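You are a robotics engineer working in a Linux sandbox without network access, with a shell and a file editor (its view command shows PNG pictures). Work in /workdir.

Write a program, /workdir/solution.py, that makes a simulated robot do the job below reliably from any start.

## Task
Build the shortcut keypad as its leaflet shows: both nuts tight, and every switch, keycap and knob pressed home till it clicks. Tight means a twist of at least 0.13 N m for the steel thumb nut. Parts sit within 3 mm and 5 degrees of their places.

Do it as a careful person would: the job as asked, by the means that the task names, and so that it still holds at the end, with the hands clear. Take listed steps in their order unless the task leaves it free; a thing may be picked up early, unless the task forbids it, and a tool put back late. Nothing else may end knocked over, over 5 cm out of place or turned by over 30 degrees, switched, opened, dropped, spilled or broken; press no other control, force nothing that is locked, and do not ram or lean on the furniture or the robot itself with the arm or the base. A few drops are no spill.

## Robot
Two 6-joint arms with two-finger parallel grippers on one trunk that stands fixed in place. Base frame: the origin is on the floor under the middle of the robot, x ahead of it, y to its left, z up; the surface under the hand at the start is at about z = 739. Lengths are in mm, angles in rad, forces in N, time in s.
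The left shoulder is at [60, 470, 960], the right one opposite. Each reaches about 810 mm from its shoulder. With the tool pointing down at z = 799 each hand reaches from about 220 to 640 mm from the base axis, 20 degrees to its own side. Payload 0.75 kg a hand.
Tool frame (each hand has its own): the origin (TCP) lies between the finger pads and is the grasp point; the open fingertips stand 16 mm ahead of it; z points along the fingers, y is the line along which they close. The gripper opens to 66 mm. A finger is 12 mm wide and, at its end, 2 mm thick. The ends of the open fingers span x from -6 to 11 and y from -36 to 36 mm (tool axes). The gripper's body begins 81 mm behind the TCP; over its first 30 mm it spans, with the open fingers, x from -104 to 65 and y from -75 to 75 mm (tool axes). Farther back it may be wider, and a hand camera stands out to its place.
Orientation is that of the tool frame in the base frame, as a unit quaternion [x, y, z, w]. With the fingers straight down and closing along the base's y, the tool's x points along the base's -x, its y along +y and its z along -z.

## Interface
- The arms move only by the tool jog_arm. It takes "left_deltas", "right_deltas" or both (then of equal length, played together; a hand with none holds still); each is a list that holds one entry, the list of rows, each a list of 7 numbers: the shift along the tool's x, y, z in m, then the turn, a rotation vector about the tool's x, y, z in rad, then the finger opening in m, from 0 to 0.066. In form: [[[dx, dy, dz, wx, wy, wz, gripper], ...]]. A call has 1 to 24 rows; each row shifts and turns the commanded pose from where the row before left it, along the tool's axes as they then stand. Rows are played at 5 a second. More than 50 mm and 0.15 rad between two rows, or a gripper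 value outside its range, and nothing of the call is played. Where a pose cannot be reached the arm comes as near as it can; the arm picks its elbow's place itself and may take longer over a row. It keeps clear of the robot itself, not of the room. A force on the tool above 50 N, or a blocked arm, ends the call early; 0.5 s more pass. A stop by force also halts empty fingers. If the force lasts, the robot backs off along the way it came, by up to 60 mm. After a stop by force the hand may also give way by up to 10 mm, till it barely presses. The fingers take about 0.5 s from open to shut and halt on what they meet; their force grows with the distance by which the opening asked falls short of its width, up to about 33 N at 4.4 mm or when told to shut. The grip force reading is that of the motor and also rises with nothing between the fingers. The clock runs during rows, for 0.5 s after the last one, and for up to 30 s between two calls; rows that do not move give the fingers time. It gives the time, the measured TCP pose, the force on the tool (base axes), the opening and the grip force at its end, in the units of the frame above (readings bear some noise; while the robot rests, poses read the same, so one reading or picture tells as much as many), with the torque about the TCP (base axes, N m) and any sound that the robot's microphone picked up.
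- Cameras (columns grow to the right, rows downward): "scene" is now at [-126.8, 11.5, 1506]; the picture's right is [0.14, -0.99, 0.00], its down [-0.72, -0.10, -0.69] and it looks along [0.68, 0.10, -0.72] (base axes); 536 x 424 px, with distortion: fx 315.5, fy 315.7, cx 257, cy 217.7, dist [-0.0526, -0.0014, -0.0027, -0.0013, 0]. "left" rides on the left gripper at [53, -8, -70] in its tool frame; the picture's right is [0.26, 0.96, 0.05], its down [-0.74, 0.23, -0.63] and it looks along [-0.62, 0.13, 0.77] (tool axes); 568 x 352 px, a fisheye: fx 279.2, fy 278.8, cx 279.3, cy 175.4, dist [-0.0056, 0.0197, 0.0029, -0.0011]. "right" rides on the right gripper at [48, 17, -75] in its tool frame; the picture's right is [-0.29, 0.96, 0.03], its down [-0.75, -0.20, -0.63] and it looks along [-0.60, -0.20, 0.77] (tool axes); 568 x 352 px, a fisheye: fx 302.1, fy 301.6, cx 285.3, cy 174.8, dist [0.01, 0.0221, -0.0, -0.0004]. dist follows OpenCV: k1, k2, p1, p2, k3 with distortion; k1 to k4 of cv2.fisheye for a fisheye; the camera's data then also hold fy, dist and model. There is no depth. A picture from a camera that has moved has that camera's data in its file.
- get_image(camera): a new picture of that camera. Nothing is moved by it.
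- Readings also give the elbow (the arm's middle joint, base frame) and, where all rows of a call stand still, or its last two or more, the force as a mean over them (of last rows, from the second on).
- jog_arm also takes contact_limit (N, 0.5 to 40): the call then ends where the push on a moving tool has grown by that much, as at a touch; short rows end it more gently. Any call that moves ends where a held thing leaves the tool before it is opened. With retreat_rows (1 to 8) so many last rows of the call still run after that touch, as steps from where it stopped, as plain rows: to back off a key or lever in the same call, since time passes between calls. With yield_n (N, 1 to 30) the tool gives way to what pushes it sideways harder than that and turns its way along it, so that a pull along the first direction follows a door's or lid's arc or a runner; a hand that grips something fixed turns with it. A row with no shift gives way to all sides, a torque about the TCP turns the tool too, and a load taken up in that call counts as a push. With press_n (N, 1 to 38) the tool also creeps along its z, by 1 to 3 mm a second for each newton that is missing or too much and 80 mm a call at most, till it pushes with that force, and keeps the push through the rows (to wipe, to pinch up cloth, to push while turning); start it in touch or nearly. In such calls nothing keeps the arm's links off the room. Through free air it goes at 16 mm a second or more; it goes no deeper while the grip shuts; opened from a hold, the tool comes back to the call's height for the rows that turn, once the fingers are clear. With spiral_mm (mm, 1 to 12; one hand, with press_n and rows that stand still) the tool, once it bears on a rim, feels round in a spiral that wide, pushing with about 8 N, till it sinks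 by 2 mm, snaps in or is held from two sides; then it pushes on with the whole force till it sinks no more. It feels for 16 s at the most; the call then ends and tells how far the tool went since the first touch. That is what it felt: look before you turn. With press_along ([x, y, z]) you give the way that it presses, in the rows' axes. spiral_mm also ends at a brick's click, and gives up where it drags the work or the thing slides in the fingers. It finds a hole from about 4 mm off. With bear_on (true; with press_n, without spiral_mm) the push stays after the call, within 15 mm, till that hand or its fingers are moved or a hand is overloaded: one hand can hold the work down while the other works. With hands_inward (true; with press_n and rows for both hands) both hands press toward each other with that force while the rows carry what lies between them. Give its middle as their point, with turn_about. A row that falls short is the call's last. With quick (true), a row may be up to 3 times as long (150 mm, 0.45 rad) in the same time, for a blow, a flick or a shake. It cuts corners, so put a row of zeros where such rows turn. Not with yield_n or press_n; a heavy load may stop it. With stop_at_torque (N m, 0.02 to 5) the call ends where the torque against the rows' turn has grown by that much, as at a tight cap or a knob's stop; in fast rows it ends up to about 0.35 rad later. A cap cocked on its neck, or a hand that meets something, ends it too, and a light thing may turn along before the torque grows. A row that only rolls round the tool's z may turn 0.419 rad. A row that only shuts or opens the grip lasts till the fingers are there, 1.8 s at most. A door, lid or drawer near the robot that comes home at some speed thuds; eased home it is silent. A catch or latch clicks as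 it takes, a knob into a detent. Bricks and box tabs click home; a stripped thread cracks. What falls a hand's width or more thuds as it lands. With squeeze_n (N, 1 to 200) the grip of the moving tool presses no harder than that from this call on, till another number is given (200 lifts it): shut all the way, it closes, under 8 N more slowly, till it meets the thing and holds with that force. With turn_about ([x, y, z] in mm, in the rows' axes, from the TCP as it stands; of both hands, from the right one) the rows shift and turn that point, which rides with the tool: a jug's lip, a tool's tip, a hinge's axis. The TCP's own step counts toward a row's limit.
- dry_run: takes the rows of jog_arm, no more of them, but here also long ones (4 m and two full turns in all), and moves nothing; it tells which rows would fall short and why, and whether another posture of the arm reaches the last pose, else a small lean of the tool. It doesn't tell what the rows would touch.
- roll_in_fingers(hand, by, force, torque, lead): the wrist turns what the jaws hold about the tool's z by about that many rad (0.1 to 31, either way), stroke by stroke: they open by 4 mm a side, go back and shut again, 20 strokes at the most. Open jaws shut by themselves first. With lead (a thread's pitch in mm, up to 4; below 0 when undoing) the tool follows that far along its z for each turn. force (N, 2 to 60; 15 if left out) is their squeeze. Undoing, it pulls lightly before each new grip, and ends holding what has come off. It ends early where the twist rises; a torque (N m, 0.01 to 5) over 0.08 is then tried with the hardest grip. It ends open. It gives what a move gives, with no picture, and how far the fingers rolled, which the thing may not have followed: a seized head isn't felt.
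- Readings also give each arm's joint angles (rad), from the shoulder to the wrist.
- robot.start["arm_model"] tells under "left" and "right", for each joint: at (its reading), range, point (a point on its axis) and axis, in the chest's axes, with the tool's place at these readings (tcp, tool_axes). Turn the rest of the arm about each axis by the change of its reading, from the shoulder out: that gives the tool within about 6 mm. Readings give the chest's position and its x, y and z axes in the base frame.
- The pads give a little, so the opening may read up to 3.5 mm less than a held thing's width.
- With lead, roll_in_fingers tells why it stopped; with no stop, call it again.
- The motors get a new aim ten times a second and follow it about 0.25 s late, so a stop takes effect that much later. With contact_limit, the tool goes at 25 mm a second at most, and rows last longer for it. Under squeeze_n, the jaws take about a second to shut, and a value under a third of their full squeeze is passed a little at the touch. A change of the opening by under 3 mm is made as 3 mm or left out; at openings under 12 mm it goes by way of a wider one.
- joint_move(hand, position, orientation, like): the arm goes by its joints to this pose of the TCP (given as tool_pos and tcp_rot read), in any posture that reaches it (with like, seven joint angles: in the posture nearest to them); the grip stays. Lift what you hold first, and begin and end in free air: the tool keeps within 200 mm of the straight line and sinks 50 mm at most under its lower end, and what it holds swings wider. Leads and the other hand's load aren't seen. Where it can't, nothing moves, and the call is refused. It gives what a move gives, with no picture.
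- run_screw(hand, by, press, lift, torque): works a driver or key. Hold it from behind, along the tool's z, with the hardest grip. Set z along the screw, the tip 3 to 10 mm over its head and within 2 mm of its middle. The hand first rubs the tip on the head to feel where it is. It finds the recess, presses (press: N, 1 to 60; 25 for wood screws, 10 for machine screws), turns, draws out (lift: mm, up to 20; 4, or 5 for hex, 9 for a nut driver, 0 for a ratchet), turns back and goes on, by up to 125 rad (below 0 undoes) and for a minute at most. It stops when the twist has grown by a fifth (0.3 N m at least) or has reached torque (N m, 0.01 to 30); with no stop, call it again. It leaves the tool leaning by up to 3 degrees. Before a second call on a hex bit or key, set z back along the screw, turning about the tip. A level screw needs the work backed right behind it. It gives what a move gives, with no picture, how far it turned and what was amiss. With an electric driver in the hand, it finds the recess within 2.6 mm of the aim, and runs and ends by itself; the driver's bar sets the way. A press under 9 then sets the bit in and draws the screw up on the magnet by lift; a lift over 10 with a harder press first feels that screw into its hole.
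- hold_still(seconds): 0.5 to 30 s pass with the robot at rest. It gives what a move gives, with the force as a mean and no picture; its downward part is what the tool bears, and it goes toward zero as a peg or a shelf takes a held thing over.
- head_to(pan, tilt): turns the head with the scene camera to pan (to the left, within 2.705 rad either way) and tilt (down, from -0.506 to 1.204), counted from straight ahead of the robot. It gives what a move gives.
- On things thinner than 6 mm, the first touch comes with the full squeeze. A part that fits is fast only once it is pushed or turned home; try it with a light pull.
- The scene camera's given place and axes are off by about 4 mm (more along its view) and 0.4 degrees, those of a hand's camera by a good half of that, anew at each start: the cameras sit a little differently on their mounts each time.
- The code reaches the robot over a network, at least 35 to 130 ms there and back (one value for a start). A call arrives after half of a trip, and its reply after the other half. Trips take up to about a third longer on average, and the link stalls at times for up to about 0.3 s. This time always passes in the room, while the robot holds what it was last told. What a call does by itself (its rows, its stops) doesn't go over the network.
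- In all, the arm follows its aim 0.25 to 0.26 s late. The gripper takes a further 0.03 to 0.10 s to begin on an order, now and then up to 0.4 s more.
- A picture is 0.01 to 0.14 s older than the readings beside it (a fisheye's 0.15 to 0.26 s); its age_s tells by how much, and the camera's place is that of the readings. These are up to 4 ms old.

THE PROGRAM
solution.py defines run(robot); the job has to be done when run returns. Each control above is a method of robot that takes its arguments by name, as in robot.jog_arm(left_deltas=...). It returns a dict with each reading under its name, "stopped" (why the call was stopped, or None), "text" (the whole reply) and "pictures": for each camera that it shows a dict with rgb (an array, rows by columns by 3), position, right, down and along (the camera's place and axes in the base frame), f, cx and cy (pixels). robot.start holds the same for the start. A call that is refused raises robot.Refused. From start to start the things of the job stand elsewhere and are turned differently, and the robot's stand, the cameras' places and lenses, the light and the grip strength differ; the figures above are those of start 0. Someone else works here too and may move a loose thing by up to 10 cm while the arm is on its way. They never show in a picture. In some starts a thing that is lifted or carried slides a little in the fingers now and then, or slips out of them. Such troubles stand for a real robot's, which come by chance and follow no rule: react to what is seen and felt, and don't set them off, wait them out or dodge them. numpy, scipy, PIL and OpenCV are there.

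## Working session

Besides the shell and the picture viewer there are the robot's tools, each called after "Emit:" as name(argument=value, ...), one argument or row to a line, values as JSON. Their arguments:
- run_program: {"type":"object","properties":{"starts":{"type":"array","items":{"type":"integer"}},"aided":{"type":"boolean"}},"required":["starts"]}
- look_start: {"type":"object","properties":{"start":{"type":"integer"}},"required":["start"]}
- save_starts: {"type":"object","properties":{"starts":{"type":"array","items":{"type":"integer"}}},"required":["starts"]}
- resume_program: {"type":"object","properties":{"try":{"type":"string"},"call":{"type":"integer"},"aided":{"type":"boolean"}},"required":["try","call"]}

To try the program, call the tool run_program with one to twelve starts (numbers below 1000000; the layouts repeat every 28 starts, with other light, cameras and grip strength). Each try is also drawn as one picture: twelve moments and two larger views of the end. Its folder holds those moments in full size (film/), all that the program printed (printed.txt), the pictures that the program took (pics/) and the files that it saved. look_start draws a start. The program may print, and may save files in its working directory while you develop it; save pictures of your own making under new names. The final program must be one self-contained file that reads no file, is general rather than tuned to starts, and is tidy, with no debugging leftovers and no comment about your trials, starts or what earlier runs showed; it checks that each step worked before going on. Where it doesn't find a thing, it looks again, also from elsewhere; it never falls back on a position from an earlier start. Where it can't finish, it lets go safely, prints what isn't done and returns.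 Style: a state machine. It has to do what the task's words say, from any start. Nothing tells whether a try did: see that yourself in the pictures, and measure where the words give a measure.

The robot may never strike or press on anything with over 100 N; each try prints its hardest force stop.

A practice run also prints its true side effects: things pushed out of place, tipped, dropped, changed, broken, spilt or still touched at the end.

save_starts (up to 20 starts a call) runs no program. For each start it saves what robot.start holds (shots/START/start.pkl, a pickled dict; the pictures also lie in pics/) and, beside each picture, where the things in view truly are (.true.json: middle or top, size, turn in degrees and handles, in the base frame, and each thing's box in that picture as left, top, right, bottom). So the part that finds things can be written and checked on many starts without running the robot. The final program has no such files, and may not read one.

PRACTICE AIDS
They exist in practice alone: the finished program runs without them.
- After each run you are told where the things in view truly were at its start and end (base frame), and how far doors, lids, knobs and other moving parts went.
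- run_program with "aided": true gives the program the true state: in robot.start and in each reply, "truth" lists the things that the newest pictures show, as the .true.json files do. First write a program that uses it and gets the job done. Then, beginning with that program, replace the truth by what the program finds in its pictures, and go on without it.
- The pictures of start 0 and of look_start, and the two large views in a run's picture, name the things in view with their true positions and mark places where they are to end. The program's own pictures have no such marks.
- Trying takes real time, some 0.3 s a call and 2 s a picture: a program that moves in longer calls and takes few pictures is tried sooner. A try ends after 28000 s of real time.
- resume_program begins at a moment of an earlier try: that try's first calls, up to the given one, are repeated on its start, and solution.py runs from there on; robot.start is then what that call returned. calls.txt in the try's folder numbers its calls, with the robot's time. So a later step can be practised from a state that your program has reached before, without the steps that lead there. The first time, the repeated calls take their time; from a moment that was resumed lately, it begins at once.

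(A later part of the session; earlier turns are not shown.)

```bash
cd /workdir && cat src/c_shapes.py src/d_parts.py src/e_vision.py src/e_vision2.py
```

```text
# ---------------------------------------------------------------- shapes

class Shape:
    """Points along a thing's edges, with the two faces that meet there, and the convex solids that can hide them."""

    def __init__(self, points, tangents, faces, solids=()):
        self.points, self.tangents, self.faces, self.solids = points, tangents, faces, list(solids)

    def moved(self, frame):
        turn, shift = frame[:3, :3].T, frame[:3, 3]
        return Shape(self.points @ turn + shift, self.tangents @ turn, self.faces @ turn,
                     [planes @ np.linalg.inv(frame) for planes in self.solids])

    def at(self, *position):
        return self.moved(pose(position=position))

    def hides(self, points, eye, margin=-0.08):
        hidden = np.zeros(len(points), bool)
        for planes in self.solids:
            here = points @ planes[:, :3].T + planes[:, 3] - margin
            rise = planes[:, :3] @ eye + planes[:, 3] - margin - here
            crossing = -here / np.where(np.abs(rise) < 1e-9, 1e-9, rise)
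            hidden |= np.where(rise <= -1e-9, crossing, 0).max(1, initial=0) < np.where(rise > -1e-9, crossing, 1).min(1)
        return hidden

    def facing(self, eye):
        return np.einsum("nfk,nk->nf", self.faces, unit(eye - self.points))

    def outline_from(self, eye, lowest):
        return self.part((self.facing(eye).prod(1) < 0) & (self.points[:, 2] > lowest))

    def part(self, kept):
        return Shape(self.points[kept], self.tangents[kept], self.faces[kept])

    def seen_from(self, eye):
        """The points and tangents of the outlines and creases that show from there."""
        facing = self.facing(eye)
        crease = np.einsum("nk,nk->n", self.faces[:, 0], self.faces[:, 1])
        shown = (facing.max(1) > 0) & ((facing.min(1) <= 0) | (crease > 0.999) | (crease < 0.75) & (facing.min(1) > 0.15))
        shown[shown] = ~self.hides(self.points[shown], eye)
        return self.points[shown], self.tangents[shown]


def union(*shapes):
    return Shape(*(np.concatenate([getattr(shape, name) for shape in shapes]) for name in ("points", "tangents", "faces")),
                 [solid for shape in shapes for solid in shape.solids])


def edges(starts, ends, faces, step, solids=()):
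    counts = np.maximum(1, np.round(norm(ends - starts) / step)).astype(int)
    edge = np.repeat(np.arange(len(counts)), counts)
    share = np.concatenate([(np.arange(count) + 0.5) / count for count in counts])[:, None]
    return Shape(starts[edge] + share * (ends - starts)[edge], unit(ends - starts)[edge], faces[edge], solids)


def solid(*rings, step=1.2):
    """The convex solid over outlines that are stacked from the bottom up."""
    rings = np.array(rings, float)
    onward = np.roll(rings, -1, 1)
    sides = unit(np.cross(onward[1:] - rings[1:] + onward[:-1] - rings[:-1], rings[1:] - rings[:-1]))
    lid = np.broadcast_to(UP, sides[:1].shape)
    stack = np.concatenate([-lid, sides, lid])
    faces = np.concatenate([np.stack([stack[:-1], stack[1:]], 2), np.stack([np.roll(sides, 1, 1), sides], 2)])
    planes = np.concatenate([sides, -(sides * rings[:-1]).sum(2, keepdims=True)], 2).reshape(-1, 4)
    planes = np.vstack([planes, [0, 0, -1, rings[0, 0, 2]], [0, 0, 1, -rings[-1, 0, 2]]])
    return edges(np.concatenate([rings, rings[:-1]]).reshape(-1, 3), np.concatenate([onward, rings[1:]]).reshape(-1, 3),
                 faces.reshape(-1, 2, 3), step, [planes])


def mark(ring, step=1.2):
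    """The rim of a hole or of a print on a top face."""
    return edges(ring, np.roll(ring, -1, 0), np.broadcast_to(UP, (len(ring), 2, 3)), step)


def oblong(length, width, z, x=0.0, y=0.0):
    return np.array([[1, -1, 0], [1, 1, 0], [-1, 1, 0], [-1, -1, 0]]) * [length / 2, width / 2, 0] + [x, y, z]


def square(width, z, x=0.0, y=0.0):
    return oblong(width, width, z, x, y)


def circle(diameter, z, x=0.0, y=0.0, corners=12):
    angles = np.arange(corners) * 2 * np.pi / corners
    return np.stack([np.cos(angles), np.sin(angles), 0 * angles], 1) * diameter / 2 / np.cos(np.pi / corners) + [x, y, z]


def cylinder(diameter, bottom, top, x=0.0, y=0.0, corners=12, step=2.5):
    return solid(circle(diameter, bottom, x, y, corners), circle(diameter, top, x, y, corners), step=step)


# ---------------------------------------------------------------- the kit, at its nominal size

STUDS = np.array([[x, 12.0] for x in (-100, 100)])
SHAFTS = np.array([[x, 16.0] for x in (-36, 36)])
KEYS = np.array([[x, -16.0] for x in range(-72, 73, 24)])
PLATE_TOP = 24.6


def base_shape():
    rounding = ((3.5, 0), (1.3, 0.65), (0, 1.75), (0, 12.25), (1.3, 13.35), (3.5, 14))
    return union(solid(*(oblong(235.6 - inset, 67.6 - inset, z) for inset, z in rounding), step=4),
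                 mark(oblong(200, 5.2, 34, y=7), 8).moved(pose(rot([np.pi / 2, 0, 0]))),
                 *(union(cylinder(12, 14, 18, *at, step=5), cylinder(3.4, 18, 29.7, *at, 9, 6)) for at in STUDS),
                 *(cylinder(5.9, 14, 18, x, y, 9, 5) for x in (-84, -12, 12, 84) for y in (-25, 25)))


def circuit_board_shape():
    encoder = union(solid(square(10.8, 1.6), square(10.8, 6.2), step=4), cylinder(8.8, 6.2, 9.3, corners=9, step=4),
                    cylinder(4.8, 9.3, 20.9, corners=9, step=3))
    return union(solid(oblong(224, 58.1, 0.4), oblong(224, 58.1, 1.6), step=4), *(encoder.at(*at, 0) for at in SHAFTS),
                 *(mark(circle(3.7, 1.6, *at, 8), 3) for at in (*KEYS, *STUDS)))


def plate_holes():
    return union(*(mark(square(13.8, 5, *at), 3.5) for at in KEYS), *(mark(square(12.8, 5, *at), 3.5) for at in SHAFTS))


def plate_shape():
    return union(solid(oblong(224, 58.1, 0), oblong(224, 58.1, 5), step=5), plate_holes(),
                 *(mark(circle(3.7, 5, *at, 8), 3) for at in STUDS))


def switch_shape():
    return union(solid(square(13.7, 3.9), square(13.7, 7.8), step=1.6), solid(square(15.65, 7.8), square(11.9, 14.3)),
                 solid(square(5.6, 14.3), square(5.6, 17.6)), mark(circle(2.4, 17.6, corners=8)))


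def keycap_shape():
    return solid(square(18.1, 0), square(18.1, 1.8), square(14.85, 9.5))


def nut_shape():
    return union(cylinder(15, 0, 9.9, corners=32, step=2.5), mark(circle(3.9, 9.9, corners=16)))


def knob_shape():
    return solid(circle(17.1, 0, corners=32), circle(16.2, 15, corners=32), step=1.5)


class Lie:
    """A way for a part to rest: its pose over the level frame under it, and how it can be held then."""

    def __init__(self, kind, tip):
        self.kind, self.tip = kind, tip
        points = kind.shape.points @ rot([0, tip, 0]).T
        low, high = points.min(0), points.max(0)
        self.pose = pose(rot([0, tip, 0]), [-(low[0] + high[0]) / 2, 0, -low[2]]) if tip else pose()
        self.shape = kind.shape.moved(self.pose)
        on_side = 0 < tip < 3
        self.symmetry = 1 if on_side else kind.symmetry
        self.holds = turned(pose(position=0.3 * (high - low) * UP), 1 + on_side) if tip else kind.holds
        self.yaws = [0] if self.symmetry == ROUND else np.arange(0, 2 * np.pi / self.symmetry - 0.01, np.pi / 16)


class Kind:
    """A kind of part. Rim and home are its heights over the bench where it first meets its seat, and when it is fitted."""

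    def __init__(self, name, shape, width, holds, symmetry, places, rim, home, tips=()):
        self.name, self.shape, self.width, self.holds, self.symmetry = name, shape, width, holds, symmetry
        self.places, self.rim, self.home = places, rim, home
        self.lies = [Lie(self, tip) for tip in (0, *tips)]


def holds(height, places=((0, 0),), turns=1):
    return [hold for at in places for hold in turned(pose(position=[*at, height]), turns)]


ROUND = 12
CIRCUIT_BOARD = Kind("circuit board", circuit_board_shape(), 10.8, holds(2.9, SHAFTS, 4), 1, [(0, 0)], 29.7, 18.0)
PLATE = Kind("switch plate", plate_shape(), 58.1, holds(-0.5, [(0, 0), (-30, 0), (30, 0)], 2), 1, [(0, 0)], 29.7, 19.6)
NUT = Kind("thumb nut", nut_shape(), 15.0, holds(3.0, [(-2.8, 0)]), ROUND, STUDS, 29.7, PLATE_TOP, [1.57])
SWITCH = Kind("switch", switch_shape(), 15.0, holds(9.3), 4, KEYS, 21.3, 16.8, [1.38, 1.85])
KEYCAP = Kind("keycap", keycap_shape(), 18.0, holds(3.0), 4, KEYS, 34.4, 29.0, [1.78, np.pi])
KNOB = Kind("knob", knob_shape(), 16.6, holds(7.0), ROUND, SHAFTS, 38.0, 26.3, [1.6, np.pi])
BOARDS, SMALL_PARTS = (CIRCUIT_BOARD, PLATE), (NUT, SWITCH, KEYCAP, KNOB)


def finger_pair(gap, sections):
    """Two mirrored solids over cross sections (z, x from, x to, y from, y to), y counted from the pad."""
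    return union(*(solid(*(oblong(x1 - x0, y1 - y0, z, (x0 + x1) / 2, side * (gap + y0 + y1) / 2)
                           for z, x0, x1, y0, y1 in sections), step=1.5) for side in (-1, 1)))


FINGERTIP = ((-14, -11.4, 14.8, 2.7, 14.3), (15.7, -1.1, 8.8, 0, 1.6))
FINGER_SHANK = ((-62, -28, 25, 6, 36), (-14, -11.4, 14.8, 2.7, 14.3))
FINGER_ROOT = ((-75, -30, 21, 12, 42), (-46, -20, 21, 12, 40), (-34, -15, 18, 12, 33))


def hand_points(opening):
    """Points on the outside of a hand, in the tool's frame."""
    fingers = [finger_pair(opening, sections).points[::every] for sections, every in ((FINGERTIP, 2), (FINGER_SHANK, 8))]
    body = [oblong(56, 150, -68), oblong(56, 150, -100), oblong(14, 58, -66, 59), oblong(14, 58, -95, 59),
            oblong(24, 44, -100, -92), oblong(24, 44, -140, -92), square(70, -235), oblong(56, 50, -68)]
    return np.vstack(fingers + body)


LEAFLET_SLOPE = 1.07
LEAFLET_HEIGHT = 0.71                  # as the next two, in widths of the leaflet
DRAWING_PLACE, DRAWING_SCALE = np.array([0.3167, 0.105, 0.0]), 0.001247


def leaflet_shape(width):
    """The sheet and its darker pictures, about the middle of its lower edge."""
    slanted = np.array([[-0.146, 0.005, 0], [0.126, -0.054, 0], [0.146, -0.003, 0], [-0.119, 0.054, 0]])
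    outlines = (oblong(1, LEAFLET_HEIGHT, 0, y=LEAFLET_HEIGHT / 2), slanted + [-0.321, 0.515, 0],
                slanted * [1, 1.12, 1] + [-0.002, 0.117, 0], slanted * [0.94, 0.82, 1] + [-0.002, 0.543, 0],
                oblong(235.6, 67.6, 0) * DRAWING_SCALE + DRAWING_PLACE)
    return union(*(mark(outline * width, 8) for outline in outlines))


def drawing_shape():
    """The leaflet's drawing of the keypad from above."""
    return union(mark(oblong(235.6, 67.6, 0), 5), *(mark(square(16.5, 0, *at), 5) for at in KEYS),
                 *(mark(circle(17, 0, *at), 5) for at in SHAFTS))


# ---------------------------------------------------------------- vision

class View:
    """A picture, with the pose of its camera and the pixels that the hand leaves clear."""

    def __init__(self, picture, arm=None):
        self.lens, self.arm = picture, arm
        self.image = cv2.GaussianBlur(picture["rgb"].astype(np.float32), (0, 0), 0.7)
        self.clear = np.ones(self.image.shape[:2], np.uint8)
        if arm:
            self.joints, self.gap = arm.joints, arm.gap
            self.clear = cv2.circle(0 * self.clear, (round(picture["cx"]), round(picture["cy"])),
                                    round(1.08 * picture["f"]), 1, -1)

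    @property
    def camera(self):
        return self.arm.true_forward(self.joints)[0] @ self.arm.mount if self.arm else camera_pose(self.lens)

    def pixels(self, points):
        """Where points in the camera's frame show."""
        lens, k = self.lens, self.lens["dist"]
        x, y, z = np.moveaxis(points, -1, 0)
        if lens["model"] == "fisheye":
            radius = np.hypot(x, y) + 1e-12
            angle = np.minimum(np.arctan2(radius, z), 1.7)
            gain = angle * np.polyval([*k[3::-1], 1], angle ** 2) / radius
            u, v = x * gain, y * gain
        else:
            x, y = x / z, y / z
            r2 = x * x + y * y
            gain = np.polyval([k[4], k[1], k[0], 1], r2)
            u = x * gain + 2 * k[2] * x * y + k[3] * (r2 + 2 * x * x)
            v = y * gain + 2 * k[3] * x * y + k[2] * (r2 + 2 * y * y)
        return np.stack([lens["f"] * u + lens["cx"], lens["fy"] * v + lens["cy"]], -1)

    def colours(self, pixels):
        return cv2.remap(self.image, pixels.astype(np.float32), None, cv2.INTER_LINEAR)

    def shows(self, pixels):
        return cv2.remap(self.clear, pixels.astype(np.float32), None, cv2.INTER_NEAREST)

    def cover(self, points, margin=2):
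        """Marks what lies behind the convex hull of points in the camera's frame as hidden."""
        hull = cv2.convexHull(self.pixels(points).round().astype(np.int32))
        cv2.fillConvexPoly(self.clear, hull, 0)
        cv2.polylines(self.clear, [hull], True, 0, 2 * margin - 1)

    def flatten(self, plane, half, cell):
        """The picture, and what of it is clear, laid on the xy plane of a pose in the camera's frame."""
        y, x = np.mgrid[-half[1]:half[1] + 1, -half[0]:half[0] + 1] * cell
        pixels = self.pixels(apply(plane, np.stack([x, y, 0 * x], -1)))
        return self.colours(pixels), self.shows(pixels)


def gradient_products(image):
    dx, dy = cv2.Sobel(image, -1, 1, 0) / 8, cv2.Sobel(image, -1, 0, 1) / 8
    return (np.einsum("ijk,ijk->ij", a, b) for a, b in ((dx, dx), (dy, dy), (dx, dy)))


def edge_directions(image, clear, faint=5.0):
    """At each pixel the doubled angle of the colour gradient, as a vector that is 1 long on a plain edge."""
    xx, yy, xy = gradient_products(image)
    weight = cv2.erode(clear, np.ones((3, 3))) / (xx + yy + faint ** 2)
    return cv2.GaussianBlur(np.dstack([xx - yy, 2 * xy]) * weight[..., None], (0, 0), 0.8)


def edge_template(shape, eye, height, cell):
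    """A shape's visible edges as they fall on the level plane at that height: their cells and doubled angles."""
    points, tangents = shape.seen_from(eye)
    flat, onward = ((eye + (p - eye) * (height - eye[2]) / (p[:, 2:] - eye[2]))[:, :2] for p in (points, points + tangents))
    angle = 2 * heading((onward - flat).T)
    return np.round(flat / cell).astype(int), -np.stack([np.cos(angle), np.sin(angle)], 1)


def search(view, shape, guess, radius, cell, yaws, sizes=(1.0,)):
    """The pose near the guess, both in the camera's frame, at which the shape's edges match best, and the score."""
    eye, height = inverse(guess)[:3, 3], np.median(shape.points[:, 2])
    changes = [level((eye[2] - height) * (1 - 1 / size) * unit(eye) / unit(eye)[2], yaw) for size in sizes for yaw in yaws]
    templates = [edge_template(shape.moved(change), eye, height, cell) for change in changes]
    half = np.max([np.abs(cells).max(0) for cells, _ in templates], 0)
    steps = (np.divide(radius, cell) + 1).astype(int)
    directions = edge_directions(*view.flatten(guess @ pose(position=UP * height), half + steps, cell))
    best = (-1.0, guess)
    for change, (cells, angles) in zip(changes, templates):
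        template = np.zeros((*(2 * half[::-1] + 1), 2), np.float32)
        np.add.at(template, tuple((cells + half).T[::-1]), angles / len(cells))
        _, score, _, place = cv2.minMaxLoc(cv2.matchTemplate(directions, template, cv2.TM_CCORR))
        if score > best[0]:
            best = (score, guess @ shifted(change, np.r_[np.subtract(place, steps) * cell, 0]))
    return best


def nearest_edges(view, pixels, along, reach):
    """For each pixel the best edge across its line: the shift to it, how plain it is, and whether all is in view."""
    across = along[:, ::-1] * [1, -1]
    shifts = np.arange(-reach - 1, reach + 1.01, 0.5)
    line = pixels[:, None] + shifts[:, None] * across[:, None]
    profile = sum(view.colours(line + side * along[:, None]) for side in (-1, 0, 1)) / 3
    slope, shifts = norm(profile[:, 2:] - profile[:, :-2]), shifts[2:-2]
    before, here, after = slope[:, :-2], slope[:, 1:-1], slope[:, 2:]
    merit = ((here >= before) & (here > after)) * np.sqrt(here) * np.exp(-0.6 * (shifts / reach) ** 2)
    best = (np.arange(len(pixels)), merit.argmax(1))
    fraction = 0.25 * (before - after)[best] / np.minimum((before - 2 * here + after)[best], -1e-6)
    plain = (merit[best] > 0) * here[best] ** 2 / (here[best] ** 2 + 6.0 ** 2)
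    return across, shifts[best[1]] + fraction * (plain > 0), plain, view.shows(line).min(1) > 0


class Fit:
    """A shape's pose in the camera's frame, drawn onto the picture's edges against a prior."""

    STEPS = np.array([0.01, 0.01, 0.01, 1e-4, 1e-4, 1e-4])

    def __init__(self, view, shape, start, prior, covariance, reaches=(5, 3, 2, 2)):
        stiffness = np.linalg.inv(covariance)
        self.change, self.covariance = pose_vector(inverse(prior) @ start), covariance
        self.pose, self.support, self.in_view = start, 0.0, 0.0
        for reach in reaches:
            points, tangents = shape.seen_from(inverse(self.pose)[:3, 3])
            pixels = view.pixels(apply(self.pose, points))
            along = unit(view.pixels(apply(self.pose, points + 0.2 * tangents)) - pixels)
            across, shifts, plain, shown = nearest_edges(view, pixels, along, reach)
            self.in_view = shown.mean()
            if shown.sum() < 10:
                self.support = 0.0
                return
            worth = plain * shown * min(1.0, 40 / shown.sum()) / 0.5 ** 2

            def misses(step):
                moved = view.pixels(apply(prior @ small_pose(self.change + step), points))
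                return ((moved - pixels) * across).sum(1) - shifts

            for _ in range(3):
                miss, jacobian = derivative(misses, self.STEPS)
                weighted = jacobian.T * worth / (1 + (miss / (0.3 * reach)) ** 2) ** 2
                self.covariance = np.linalg.inv(weighted @ jacobian + stiffness)
                self.change = self.change - self.covariance @ (weighted @ miss + stiffness @ self.change)
            self.pose = prior @ small_pose(self.change)
        self.points, self.hits = points[shown], (plain * np.exp(-0.5 * (misses(0) / 0.7) ** 2))[shown]
        self.support = self.hits.mean()


def follow(views, shape, frame, scale, radius, yaws, doubt, noise=1.3, sizes=(1.0,)):
    """Finds a shape in the first picture and refines its pose in the others. Gives the pose and each picture's fit."""
    covariance, fits = np.diag(np.square(doubt)), []
    for view in views:
        expected = resized(inverse(view.camera) @ frame, 1 / scale)
        cell = max(0.6, norm(expected[:3, 3]) / view.lens["f"], norm(shape.points).max() / 120)
        start = search(view, shape, expected, radius, cell, yaws, sizes)[1]
        fit = Fit(view, shape, start, expected if fits else start, covariance, (3, 2, 2))
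        if fit.support > 0.3 or not fits:
            frame, covariance = view.camera @ resized(fit.pose, scale), fit.covariance + np.diag([noise ** 2] * 3 + [0] * 3)
        radius, yaws, sizes = 4 * noise, [0], [1]
        fits.append(fit)
    return frame, fits


# ---------------------------------------------------------------- the first look, with the head's camera

BENCH = 739.0      # about the height of the bench


def find_boards(picture, bench=BENCH):
    """Rough poses of the circuit board, the base and the plate; the first two may be off by a half turn."""
    view, poses = View(picture), []
    (red, green, blue), brightness = np.moveaxis(view.image, -1, 0), view.image.max(-1) + 5
    wood = np.median(view.flatten(inverse(view.camera) @ pose(position=[420, 0, bench]), (15, 30), 10)[0], (0, 1))
    purple = np.clip((np.minimum(red, blue) - green) / brightness * 6 - 0.3, 0, 1)
    grey = np.clip(np.minimum(3.6 - 4 * brightness / wood.max(), 1.5 - 2.5 * np.abs(red - blue) / np.ptp(wood)), 0, 1)
    pitted = np.clip(3.6 - 4 * brightness / cv2.morphologyEx(brightness, cv2.MORPH_CLOSE, np.ones((1, 9))), 0, 1)
    for likeness, shape, height, turn in ((purple, mark(oblong(224, 58.1, 0), 4), 10, np.pi),
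                                          (grey, mark(oblong(233, 67, 9), 4), 0, np.pi),
                                          (pitted, plate_holes(), 12, 2 * np.pi)):
        view.image = np.dstack([40 * likeness] * 3)
        guess = inverse(view.camera) @ pose(position=[440, 0, bench + height])
        _, seen = search(view, shape, guess, (220, 400), 3.2, np.arange(0, turn, 0.045), (0.93, 0.98))
        view.cover(apply(seen, shape.points), 3)
        poses.append(scaled_to_height(view.camera, seen, bench + height)[0])
    return poses


def scaled_to_height(camera, seen, height):
    """The pose and size that look like the seen one, with the origin at that height."""
    size = (height - camera[2, 3]) / (camera[2, :3] @ seen[:3, 3])
    return camera @ resized(seen, size), size


def find_leaflet(picture, bench, width=440):
    """The pose and width of the leaflet, which leans back behind the work."""
    view, shape = View(picture), leaflet_shape(width)
    guesses = [level([600, 0, bench], yaw - np.pi / 2) @ pose(rot([LEAFLET_SLOPE, 0, 0])) for yaw in spaced(0.36, 0.06)]
    _, seen = max((search(view, shape, inverse(view.camera) @ guess, (300, 140), 6, [0], 1 + spaced(0.2, 0.025))
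                       for guess in guesses), key=lambda found: found[0])
    fit = Fit(view, shape, seen, seen, np.diag(np.square([10, 10, 30, 0.01, 0.04, 0.03])))
    frame, size = scaled_to_height(view.camera, fit.pose, bench)
    return frame, width * size
```

```bash
cd /workdir && cat src/f_things.py src/f_world.py
```

```text
# ---------------------------------------------------------------- things

class Thing:
    """A rigid thing whose pose is estimated: in the base frame or, while a hand holds it, in that tool's frame."""

    MODEL_ERROR = np.array([0.08, 0.08, 0.2, 0.002, 0.002, 0.001])

    def __init__(self, shape, frame, estimate, doubt, holder=None, of_kit=True):
        self.shape, self.frame, self.estimate, self.holder, self.of_kit = shape, frame, estimate, holder, of_kit
        self.block = estimate.add(self, doubt)
        self.lead = 0.0

    def correct(self, change):
        self.frame = self.frame @ small_pose(change)

    @property
    def pose(self):
        return self.holder.tool @ self.frame if self.holder else self.frame

    @property
    def scale(self):
        return self.estimate.scale if self.of_kit else 1.0

    def at(self, x, y, z=0.0):
        """The pose of a point of the shape."""
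        return self.pose @ pose(position=np.array([x, y, z]) * self.scale)

    def relocate(self, frame, doubt, holder=None):
        self.frame, self.holder = frame, holder
        self.estimate.loosen(self.block, doubt, 0.0)

    def loosen(self, doubt):
        self.estimate.loosen(self.block, doubt)

    def in_camera(self, view):
        """The pose in the camera's frame, in the units of the shape."""
        return resized(inverse(view.arm.mount if self.holder else view.camera) @ self.frame, 1 / self.scale)

    def sensitivity(self, view):
        """How that pose changes with the estimate."""
        arm, estimate, seen = view.arm, self.estimate, self.in_camera(view)
        turn, place = seen[:3, :3].T, seen[:3, 3]
        by_camera = -np.block([[turn / self.scale, turn @ np.cross(place, np.eye(3))], [np.zeros((3, 3)), turn]])
        jacobian = np.zeros((6, len(estimate.covariance)))
        jacobian[:, self.block] = np.diag([1 / self.scale] * 3 + [1] * 3)
        jacobian[:3, estimate.block[0]] = -turn @ place * self.of_kit
        jacobian[:, arm.block[arm.MOUNT]] = by_camera
        if not self.holder:
            tool, motion = arm.true_forward(view.joints)
            camera = tool @ arm.mount
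            motion[:3] += np.cross(motion[3:].T, camera[:3, 3] - tool[:3, 3]).T
            by_joints = by_camera @ np.kron(np.eye(2), camera[:3, :3].T) @ motion
            jacobian[:, arm.block[:18]] = np.hstack([by_joints, by_joints * arm.levers(view.joints), by_joints])
        return jacobian

    def fit(self, view):
        """Looks for the thing as far round its expected place as the doubt about it goes."""
        expected = self.in_camera(view)
        prior = self.estimate.spread(self.sensitivity(view)) + np.diag(self.MODEL_ERROR ** 2)
        doubt, distance, extent = np.sqrt(np.diag(prior)), norm(expected[:3, 3]), norm(self.shape.points[:, :2]).max()
        cell, start = max(distance / view.lens["f"], extent / 120), expected
        if view.shows(view.pixels(apply(expected, self.shape.points))[None]).mean() > 0.2:
            yaws = spaced(min(3 * doubt[5], 0.8), 2.5 * cell / extent)
            sizes = 1 + spaced(min(2 * doubt[2] / distance, 0.15), 4 * cell / extent)
            start = search(view, self.shape, expected, min(2 + 3 * norm(doubt[:3]), 130), cell, yaws, sizes)[1]
        fit = Fit(view, self.shape, start, expected, prior, (9, 6, 4, 3, 2, 2) if doubt[3:5].max() > 0.015 else (4, 3, 2, 2))
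        fit.prior, fit.surprise = prior, np.sqrt(fit.change @ np.linalg.solve(prior, fit.change))
        return fit

    def accept(self, view, fit):
        self.estimate.update(self.sensitivity(view), lambda: pose_vector(inverse(self.in_camera(view)) @ fit.pose),
                             fit.prior, fit.covariance)

    def track(self, view, support=0.45, in_view=0.25):
        """Takes the picture in if it shows the thing plainly, about where it is expected."""
        fit = self.fit(view)
        seen = fit.support > support and fit.in_view > in_view and fit.surprise < 6
        if seen:
            self.accept(view, fit)
        return seen

    def watch(self, view, doubt, **limits):
        """Tracks a thing that may have shifted by about this doubt or, failing that, by several times more."""
        for factor in (1, 7):
            self.loosen(factor * np.asarray(doubt))
            if self.track(view, **limits):
                return True
        return False

    def turn_round(self):
        self.frame, self.lead = self.frame @ pose(rot_z(np.pi)), -self.lead
        self.estimate.loosen(self.block[[0, 1, 3, 4]], 0.0, -1.0)

    def face_likelier_way(self, view):
        """Adds up, picture by picture, by how much the thing matches better than it would after a half turn."""
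        for _ in range(2):
            fit = self.fit(view)
            self.lead += fit.support * fit.in_view
            self.turn_round()
        if self.lead < 0:
            self.turn_round()


# ---------------------------------------------------------------- colours and loose parts

class Palette:
    """The keys' colours on the leaflet, from left to right, as one camera sees them."""

    def __init__(self, view, drawing):
        def patch(x, y, half):
            return np.median(view.flatten(drawing @ pose(position=[x, y, 0]), half, 1.3)[0], (0, 1))

        self.paper = patch(0, -48, (70, 4))
        self.keys = np.array([self.tint(patch(*at, (3, 3))) for at in KEYS])

    def tint(self, colour):
        """A colour's hue as a direction, which shortens near grey, and its saturation."""
        red, green, blue = colour / self.paper / (colour / self.paper).max()
        chroma = np.array([red - (green + blue) / 2, 0.866 * (green - blue)])
        return np.r_[chroma * norm(chroma) / (chroma @ chroma + 0.17 ** 2), 0.7 * norm(chroma)]


class Sighting:
    """Something that may be a loose part: how well it matches each kind, and each colour of the leaflet."""

    def __init__(self, views, point, scale, palettes, any_lie):
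        ball = np.vstack([circle(30, 0, corners=6), circle(30, 18, corners=6)]) + point

        def worth(view):
            camera = view.camera
            clear = view.shows(view.pixels(apply(inverse(camera), ball))[None]).mean()
            return (clear + 0.01) ** 4 * (camera[2, 3] - point[2]) / norm(camera[:3, 3] - point) ** 2

        views = sorted(views, key=worth, reverse=True)[:3]
        weights = [worth(view) ** 2 for view in views]
        self.matches = {}
        for kind in SMALL_PARTS:
            for lie in kind.lies if any_lie else kind.lies[:1]:
                frame, fits = follow(views, lie.shape, pose(position=point + UP), scale, 14, lie.yaws,
                                     [4, 4, 3.5, 0.003, 0.003, 0.15])
                score = np.average([fit.support for fit in fits], weights=weights) * (1.2 if kind is SWITCH else 1)
                score -= 0.06 * (lie.tip > 0)
                if kind not in self.matches or score > self.matches[kind][0]:
                    self.matches[kind] = (score, lie, frame, fits)
        self.kind = max(self.matches, key=lambda kind: self.matches[kind][0])
        self.score, lie, frame, fits = self.matches[self.kind]
        self.position = frame[:3, 3]
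        inner = 0.4 * lie.shape.points.mean(0) + 0.6 * lie.shape.points
        distances, brightness = [], []
        for view, fit in zip(views, fits):
            colours, palette = view.colours(view.pixels(apply(fit.pose, inner))[None])[0], palettes[view.arm]
            colour = np.median(colours[np.argsort(colours.sum(1))[:len(colours) // 2]], 0)      # highlights are clipped
            distances.append(norm(np.vstack([palette.keys, np.zeros(3)]) - palette.tint(colour)))
            brightness.append(colour.max())
        self.off_colour = np.average(distances, 0, weights * np.clip(260 - np.array(brightness), 5, 35))
        self.darkness = np.clip((110 - np.average(brightness, weights=weights)) / 35, 0, 1)

    def unlike(self, kind, number):
        """How little this looks like the part of that kind that goes to its place of that number."""
        score = self.matches[kind][0]
        off_colour = self.off_colour[number if kind in (SWITCH, KEYCAP) else -1]
        return 2 * (0.85 - score) + self.score - score + off_colour + 0.7 * abs(self.darkness - (kind is KNOB))


# ---------------------------------------------------------------- the room

class Room:
    """What the hands must keep clear of: the leaflet, the robot's body and all that lies on the bench."""

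    CELL, MIDDLE, HALF = 1.25, np.array([490.0, 0.0]), np.array([260, 440])

    def __init__(self):
        self.bench = self.leaflet = self.leaflet_width = None
        self.cluttered = np.ones(2 * self.HALF[::-1] + 1, np.float32)
        self.clutter_height = self.known_height = 0 * self.cluttered

    def cells(self, points):
        return np.clip(np.round((points[..., :2] - self.MIDDLE) / self.CELL).astype(np.int32) + self.HALF, 0, 2 * self.HALF)

    def grid(self):
        rows, columns = np.indices(self.cluttered.shape, np.float32)
        return (np.dstack([columns, rows]) - self.HALF) * self.CELL + self.MIDDLE

    def disc(self, diameter):
        return cv2.getStructuringElement(cv2.MORPH_ELLIPSE, (int(diameter / self.CELL) | 1,) * 2)

    def paint(self, layer, points, value):
        return cv2.fillConvexPoly(layer, cv2.convexHull(self.cells(points).astype(np.int32)), value)

    def map(self, views):
        """Notes where the bench is bare wood, and gives the spots where edges run all ways, as they do on a small part."""
        grid, plane = self.grid(), pose(position=[*self.MIDDLE, self.bench + 9])
        middle = (np.abs(grid - self.MIDDLE) < [150, 250]).all(-1)
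        weight, bare, busy = 0.002, 0.0, 0.0

        def laid_flat(view):
            camera = view.camera
            image, clear = view.flatten(inverse(camera) @ plane, self.HALF, self.CELL)
            height = camera[2, 3] - self.bench
            nearness = 200 * height / (height ** 2 + ((grid - camera[:2, 3]) ** 2).sum(-1))
            return image, cv2.erode(clear, np.ones((17, 17))) * nearness ** 5

        for arm in {view.arm for view in views}:
            own = [view for view in views if view.arm is arm]
            wood = np.median(np.vstack([image[middle & (worth > 0.05)][::20] for image, worth in map(laid_flat, own)]), 0)
            for image, worth in map(laid_flat, own):
                xx, yy, xy = gradient_products(image)
                edgy = np.dstack([xx + yy, xx - yy, 2 * xy]) / (xx + yy + 8.0 ** 2)[..., None]
                around = cv2.GaussianBlur(edgy, (0, 0), 6 / self.CELL)
                ratio = np.log((image + 10) / (wood + 10))
                shade = ratio.mean(-1)
                wooden = (norm(ratio - shade[..., None]) < 0.22) & (shade > -0.7)
                bare = bare + worth * (wooden & (cv2.GaussianBlur(edgy[..., 0], (0, 0), 1.5) < 0.45))
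                busy, weight = busy + worth * (around[..., 0] - norm(around[..., 1:])), weight + worth
        self.cluttered = np.clip(1.4 - 2 * bare / weight, 0, 1).astype(np.float32)
        busy = cv2.GaussianBlur(busy / weight, (0, 0), 2)
        return grid[(busy == cv2.dilate(busy, np.ones((13, 13)))) & (busy > 0.24)]

    def discount(self, outlines):
        """Takes known things out of the clutter. Of the rest, what is broad is taken to be tall."""
        for outline in outlines:
            self.paint(self.cluttered, outline, 0)
        self.cluttered = cv2.morphologyEx(self.cluttered, cv2.MORPH_OPEN, self.disc(4))
        broad = cv2.morphologyEx((self.cluttered > 0.5).astype(np.uint8), cv2.MORPH_OPEN, self.disc(40))
        self.clutter_height = 18 + 32 * cv2.dilate(broad, self.disc(16))

    def set_known(self, outlines):
        self.known_height = 0 * self.cluttered
        for outline in sorted(outlines, key=lambda points: points[0, 2]):
            self.paint(self.known_height, outline, outline[:, 2].mean() - self.bench)

    def intrusion(self, points, margin=10.0):
        """How deep the points go into the margins round the leaflet and the robot's body."""
        x, y, z = apply(inverse(self.leaflet), points).T
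        leaflet = np.minimum.reduce([self.leaflet_width / 2 - np.abs(x), LEAFLET_HEIGHT * self.leaflet_width - y, -z])
        body = np.minimum(190 - points[:, 0], 848 - points[:, 2])
        return max(0.0, leaflet.max() + margin, body.max() + min(margin, 10))

    def hindrance(self, points):
        """The cost of having a hand at these points."""
        cells, height = tuple(self.cells(points).T[::-1]), points[:, 2] - self.bench
        doubtful = (self.cluttered[cells] * np.clip(self.clutter_height[cells] - height, 0, 10)).mean()
        certain = np.clip(self.known_height[cells] - height, 0, self.known_height[cells])
        return 0.3 * doubtful + 0.1 * norm(certain) + max(0.0, -4 - height.min()) + (self.intrusion(points) / 10) ** 2

    def free_spots(self, arms, kept_free=None, count=3):
        """Spots on bare wood, far from all else, that these arms reach well."""
        free = ((self.cluttered < 0.4) & (self.known_height == 0)).astype(np.uint8)
        if kept_free is not None:
            self.paint(free, kept_free, 0)
        grid, spots = self.grid(), []
        cost = (30 / np.clip(self.CELL * cv2.distanceTransform(free, cv2.DIST_L2, 3), 1, 55)) ** 3
        for arm in arms:
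            distance = norm(grid - arm.chain.shoulder[:2])
            cost += np.clip(np.abs(distance - 450) - 110, 0, None) / 150 + np.abs(grid[..., 0] - 390) / 1500
        for _ in range(count):
            spots.append(np.r_[grid.reshape(-1, 2)[cost.argmin()], self.bench])
            cost[norm(grid - spots[-1][:2]) < 20] = np.inf
        return spots
```

```bash
cd /workdir && cat src/g_cell.py
```

```text
# ---------------------------------------------------------------- the robot at its bench

class Cell:
    """The robot, what it knows of its workplace, and how it gets about there."""

    CRUISE = 72.0      # the fingertips' height over the bench on their way
    NUDGE = np.array([0.5, 0.5, 0.0, 0.0, 0.0, 0.005])          # what a touch may do to the keypad
    SLIP = np.array([0.3, 0.3, 0.3, 0.015, 0.015, 0.012])       # and to a thing in the fingers

    def __init__(self, robot):
        self.robot = robot
        self.estimate = Estimate()
        self.arms = [Arm(robot, side, self.estimate) for side in ("left", "right")]
        self.room = Room()
        self.keypad = Thing(base_shape(), pose(), self.estimate, np.ones(6))
        self.boards = {kind: Thing(kind.shape, pose(), self.estimate, np.ones(6)) for kind in BOARDS}
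        self.part = Thing(None, pose(), self.estimate, np.ones(6))
        self.palettes, self.sightings, self.surveys = {}, [], 0
        self.blocked = []       # poses that a hand could not get down to

    # getting about

    def other(self, arm):
        return self.arms[arm is self.arms[0]]

    def nearest_arm(self, point):
        return min(self.arms, key=lambda arm: norm(point - arm.chain.shoulder))

    def blocked_near(self, tool):
        return sum(norm(pose_vector(inverse(other) @ tool) / [15, 15, 15, 0.5, 0.5, 0.5]) < 1 for other in self.blocked)

    def cruising(self, arm, tool):
        return arm.chain.pulled_in(raised(tool, max(0.0, self.room.bench + self.CRUISE - apply(tool, PINCH)[2])))

    def go(self, arm, target, **options):
        """Goes up, across and down, by way of the open middle of the bench where the straight way is too tight."""
        start, end, hull = self.cruising(arm, arm.tool), self.cruising(arm, target), hand_points(WIDE)
        out, back = (arm.chain.pulled_in(shifted(tool, [np.clip(tool[0, 3], 320, 440) - tool[0, 3], 0, 0]))
                     for tool in (start, end))

        def tightness(route):
            return sum(self.room.intrusion(apply(tool, hull), 25) ** 2
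                       for leg in zip(route, route[1:]) for tool in arm.chain.between(*leg, 25)[:-1])

        route = min(([start, end], [start, out, end], [start, back, end], [start, out, back, end]), key=tightness)
        arm.move(*route, target, **options)

    def park(self, arm):
        home = pose(hand(0.0), [320, arm.chain.sign * 440, 900])
        if norm(arm.tool[:3, 3] - home[:3, 3]) > 60:
            self.go(arm, home, step=40) if self.room.bench else arm.move(home, step=40)

    def travel(self, arm, target, **options):
        self.park(self.other(arm))
        self.go(arm, target, **options)

    # looking

    def look(self, arm, at_fingers=False):
        picture = self.robot.get_image(camera=arm.side)["pictures"][arm.side]
        arm.note_picture(picture)
        view = View(picture, arm)
        if at_fingers:
            tips = finger_pair(arm.gap, FINGERTIP).outline_from(arm.mount[:3, 3], FINGERTIP[0][0] + 0.5)
            Thing(tips, pose(), self.estimate, [0.15, 0.15, 0.3, 0.002, 0.002, 0.002], arm, False).track(view)
        for sections in (FINGERTIP, FINGER_SHANK, FINGER_ROOT):
            for points in np.split(finger_pair(arm.gap, sections).points, 2):
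                view.cover(apply(inverse(arm.mount), points))
        return view

    def view_of(self, point, distance, turn=0.0, lean=-0.1, slant=0.3, arm=None):
        """Looks at a point through the clear part of the picture, with the hand about as turned and leant as asked."""
        options, hull = [], hand_points(WIDE)
        arm = arm or self.nearest_arm(point)
        eye, bearing = arm.mount[:3, 3], heading(point - arm.chain.shoulder)
        for yaw, more, farther in itertools.product(spaced(2.0, 0.4), np.arange(-0.4, 0.9, 0.08), (0.0, 0.4, 0.8)):
            ray = unit(np.array([-np.tan(slant + farther / 2), eye[1] / (eye[2] - PINCH[2]), 1]))
            tool = placed(hand(bearing + turn + yaw, lean + more), eye + distance * (1 + farther) * ray, point)
            strain = arm.chain.strain(tool)
            if strain < np.inf:
                cost = 0.3 * strain + abs(more) + 0.2 * abs(yaw) + 2 * farther + self.room.intrusion(apply(tool, hull), 25) / 10
                options.append((cost, tool))
        if not options:
            raise Trouble("a place is too far off to look at")
        self.travel(arm, self.cruising(arm, cheapest(options)[1]), opening=WIDE, step=35)
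        return self.look(arm)

    def look_from_above(self):
        """Finds the big things with the head's camera, and with their help the errors of the arms."""
        for arm in self.arms:
            self.park(arm)
        self.robot.head_to(pan=0.0, tilt=0.9)
        picture = self.robot.get_image(camera="scene")["pictures"]["scene"]
        for thing, frame in zip((self.boards[CIRCUIT_BOARD], self.keypad, self.boards[PLATE]), find_boards(picture)):
            tilt = 1e-4 if thing is self.keypad else 0.05
            thing.relocate(frame, [12, 10, 10, tilt, tilt, 0.05])
        self.room.bench = BENCH
        self.room.leaflet, self.room.leaflet_width = find_leaflet(picture, BENCH)
        for arm in self.arms:
            self.calibrate(arm)
        self.room.leaflet, self.room.leaflet_width = find_leaflet(picture, self.room.bench)

    def calibrate(self, arm):
        """Looks at a board and at the base with the wrist bent many ways, which shows the errors of the joints."""
        board = min(self.boards.values(), key=lambda thing: norm(thing.pose[:3, 3] - arm.chain.shoulder))
        poses = ((board, 0, 0, 0), (board, 0.9, 0, 0.4), (board, 2.2, 0.3, 0), (board, 1.2, -0.3, 0), (board, -1.2, 0, -0.4),
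                 (board, -2.3, 0.1, 0.3), (self.keypad, -0.7, 0.2, 0), (self.keypad, 0.7, 0.3, 0))
        for number, (thing, roll, lean, side) in enumerate(poses):
            point = thing.pose[:3, 3]
            turn = rot_z(heading(point - arm.chain.shoulder)) @ rot([side, -lean, 0]) @ hand(roll)
            tool = self.cruising(arm, placed(turn, [-30, 0, 120], point))
            while self.room.intrusion(apply(tool, hand_points(WIDE)), 35) > 0 and tool[0, 3] > 400:
                tool = shifted(tool, [-10, 0, 0])
            if arm.chain.strain(shifted(tool, -10 * unit(arm.chain.to_wrist(tool)))) < np.inf:
                self.travel(arm, tool, step=35)
                self.track_big_things(self.look(arm, number < 2))

    def track_big_things(self, view):
        for thing in sorted((self.keypad, *self.boards.values()), key=lambda thing: norm(thing.in_camera(view)[:3, 3])):
            if norm(thing.in_camera(view)[:3, 3]) < 380:
                if thing.lead < 0.8:
                    thing.face_likelier_way(view)
                thing.track(view)
        self.room.bench = self.keypad.frame[2, 3]

    def read_leaflet(self, arm):
        """Reads the keys' colours off the leaflet, and finds more nearly where it stands."""
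        room = self.room
        for bearing in (0.0, -0.3 * arm.chain.sign, 0.2 * arm.chain.sign):
            guess = room.leaflet @ pose(position=DRAWING_PLACE * room.leaflet_width)
            view = self.view_of(guess[:3, 3], 230, bearing - heading(guess[:3, 3] - arm.chain.shoulder), 0.2, 0.75, arm)
            _, (fit,) = follow([view], drawing_shape(), guess, DRAWING_SCALE * room.leaflet_width, 80, spaced(0.06, 0.03),
                               [5, 5, 15, 0.03, 0.03, 0.03], sizes=1 + spaced(0.12, 0.03))
            if fit.support > 0.45 and fit.in_view > 0.9:
                self.palettes[arm] = Palette(view, fit.pose)
                return view
        raise Trouble("the leaflet can't be read")

    def survey(self):
        """Looks the whole bench over for loose parts, each time from other places."""
        room, views, number = self.room, [], self.surveys
        aside, turn = ([0, 0], [25, 50], [-25, -50])[number % 3], (0.0, 0.8, -0.8, 1.6)[number % 4]
        self.surveys += 1
        for row, y in enumerate((-360, -180, 0, 180, 360)):
            for x in (250, 350, 450, 550, 660)[::(-1) ** row]:
                views.append(self.view_of(np.array([x + aside[0], y + aside[1], room.bench]), 240, turn))
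                self.track_big_things(views[-1])
            if row % 2 and views[-1].arm not in self.palettes:
                views.append(self.read_leaflet(views[-1].arm))
        self.place_leaflet(views)
        spots = [np.r_[spot, room.bench] for spot in room.map(views)]
        found = [Sighting(views, spot, self.estimate.scale, self.palettes, number > 1) for spot in spots if self.is_open(spot)]
        earlier, self.sightings = self.sightings, []
        for sighting in sorted(found, key=lambda sighting: -sighting.score) + earlier:
            if sighting.score > 0.42 and all(norm(sighting.position - other.position) > 11 for other in self.sightings):
                self.sightings.append(sighting)

    def place_leaflet(self, views):
        room = self.room
        shape = mark(oblong(room.leaflet_width, 300, 0, y=150), 6)
        shape = shape.part(shape.points[:, 1] < 160)

        def shown(view):
            return view.shows(view.pixels(apply(inverse(view.camera) @ room.leaflet, shape.points))[None]).mean()

        room.leaflet, _ = follow(sorted(views, key=shown)[:-7:-1], shape, room.leaflet, 1.0, 35, spaced(0.02, 0.02),
                                 [10, 10, 10, 0.003, 0.03, 0.02], 4.0)

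    def is_open(self, spot):
        """Whether a loose part can lie there in the open."""
        covered = any((np.abs(apply(inverse(thing.pose), spot)[:2]) < thing.scale * np.array([112, 26])).all()
                      for thing in (self.keypad, *self.boards.values()))
        near = norm(spot - self.nearest_arm(spot).chain.shoulder) < 790 and abs(spot[1]) < 520
        return near and not covered and self.room.intrusion(spot[None] + 9 * UP, -10) == 0

    def inspect(self, position):
        """Takes a close look at what lies there, from two sides."""
        views = [self.view_of(position + 8 * UP, 160, turn) for turn in (-0.5, 0.5)]
        spot = np.r_[position[:2], self.room.bench]
        sighting = Sighting(views, spot, self.estimate.scale, self.palettes, True)
        self.forget(position)
        self.forget(sighting.position)
        self.sightings.append(sighting)
        return sighting

    def forget(self, position):
        self.sightings = [sighting for sighting in self.sightings if norm((sighting.position - position)[:2]) > 10]

    def locate(self, thing):
        """Finds the keypad or a board again, which someone may have moved."""
        loose = np.array([1, 1, 0, 0, 0, 1]) if thing is self.keypad else np.ones(6)
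        for turn in (0.0, 0.8, -0.8):
            view = self.view_of(thing.pose[:3, 3], 260, turn)
            if thing.watch(view, self.NUDGE):
                return
            thing.loosen(loose * [35, 35, 8, 0.03, 0.03, 0.25])
            if thing.track(view, 0.5, 0.4):
                thing.watch(self.view_of(thing.pose[:3, 3], 220, turn + 0.7), self.NUDGE)
                return
        raise Trouble("a big part is not to be found")

    def look_at_work(self, arm, held=None):
        """Sees how the held thing sits in the fingers, and where the keypad is."""
        view = self.look(arm)
        if held:
            held.watch(view, self.SLIP, support=0.4, in_view=0.15)
            view.cover(apply(held.in_camera(view), held.shape.points))
        if not self.keypad.watch(view, self.NUDGE, support=0.4, in_view=0.05):
            raise Trouble("the keypad is not where it was")

    def outline(self, frame, margin, height=0.0):
        return apply(frame, oblong(236 * self.estimate.scale + 2 * margin, 68 * self.estimate.scale + 2 * margin, height))
```

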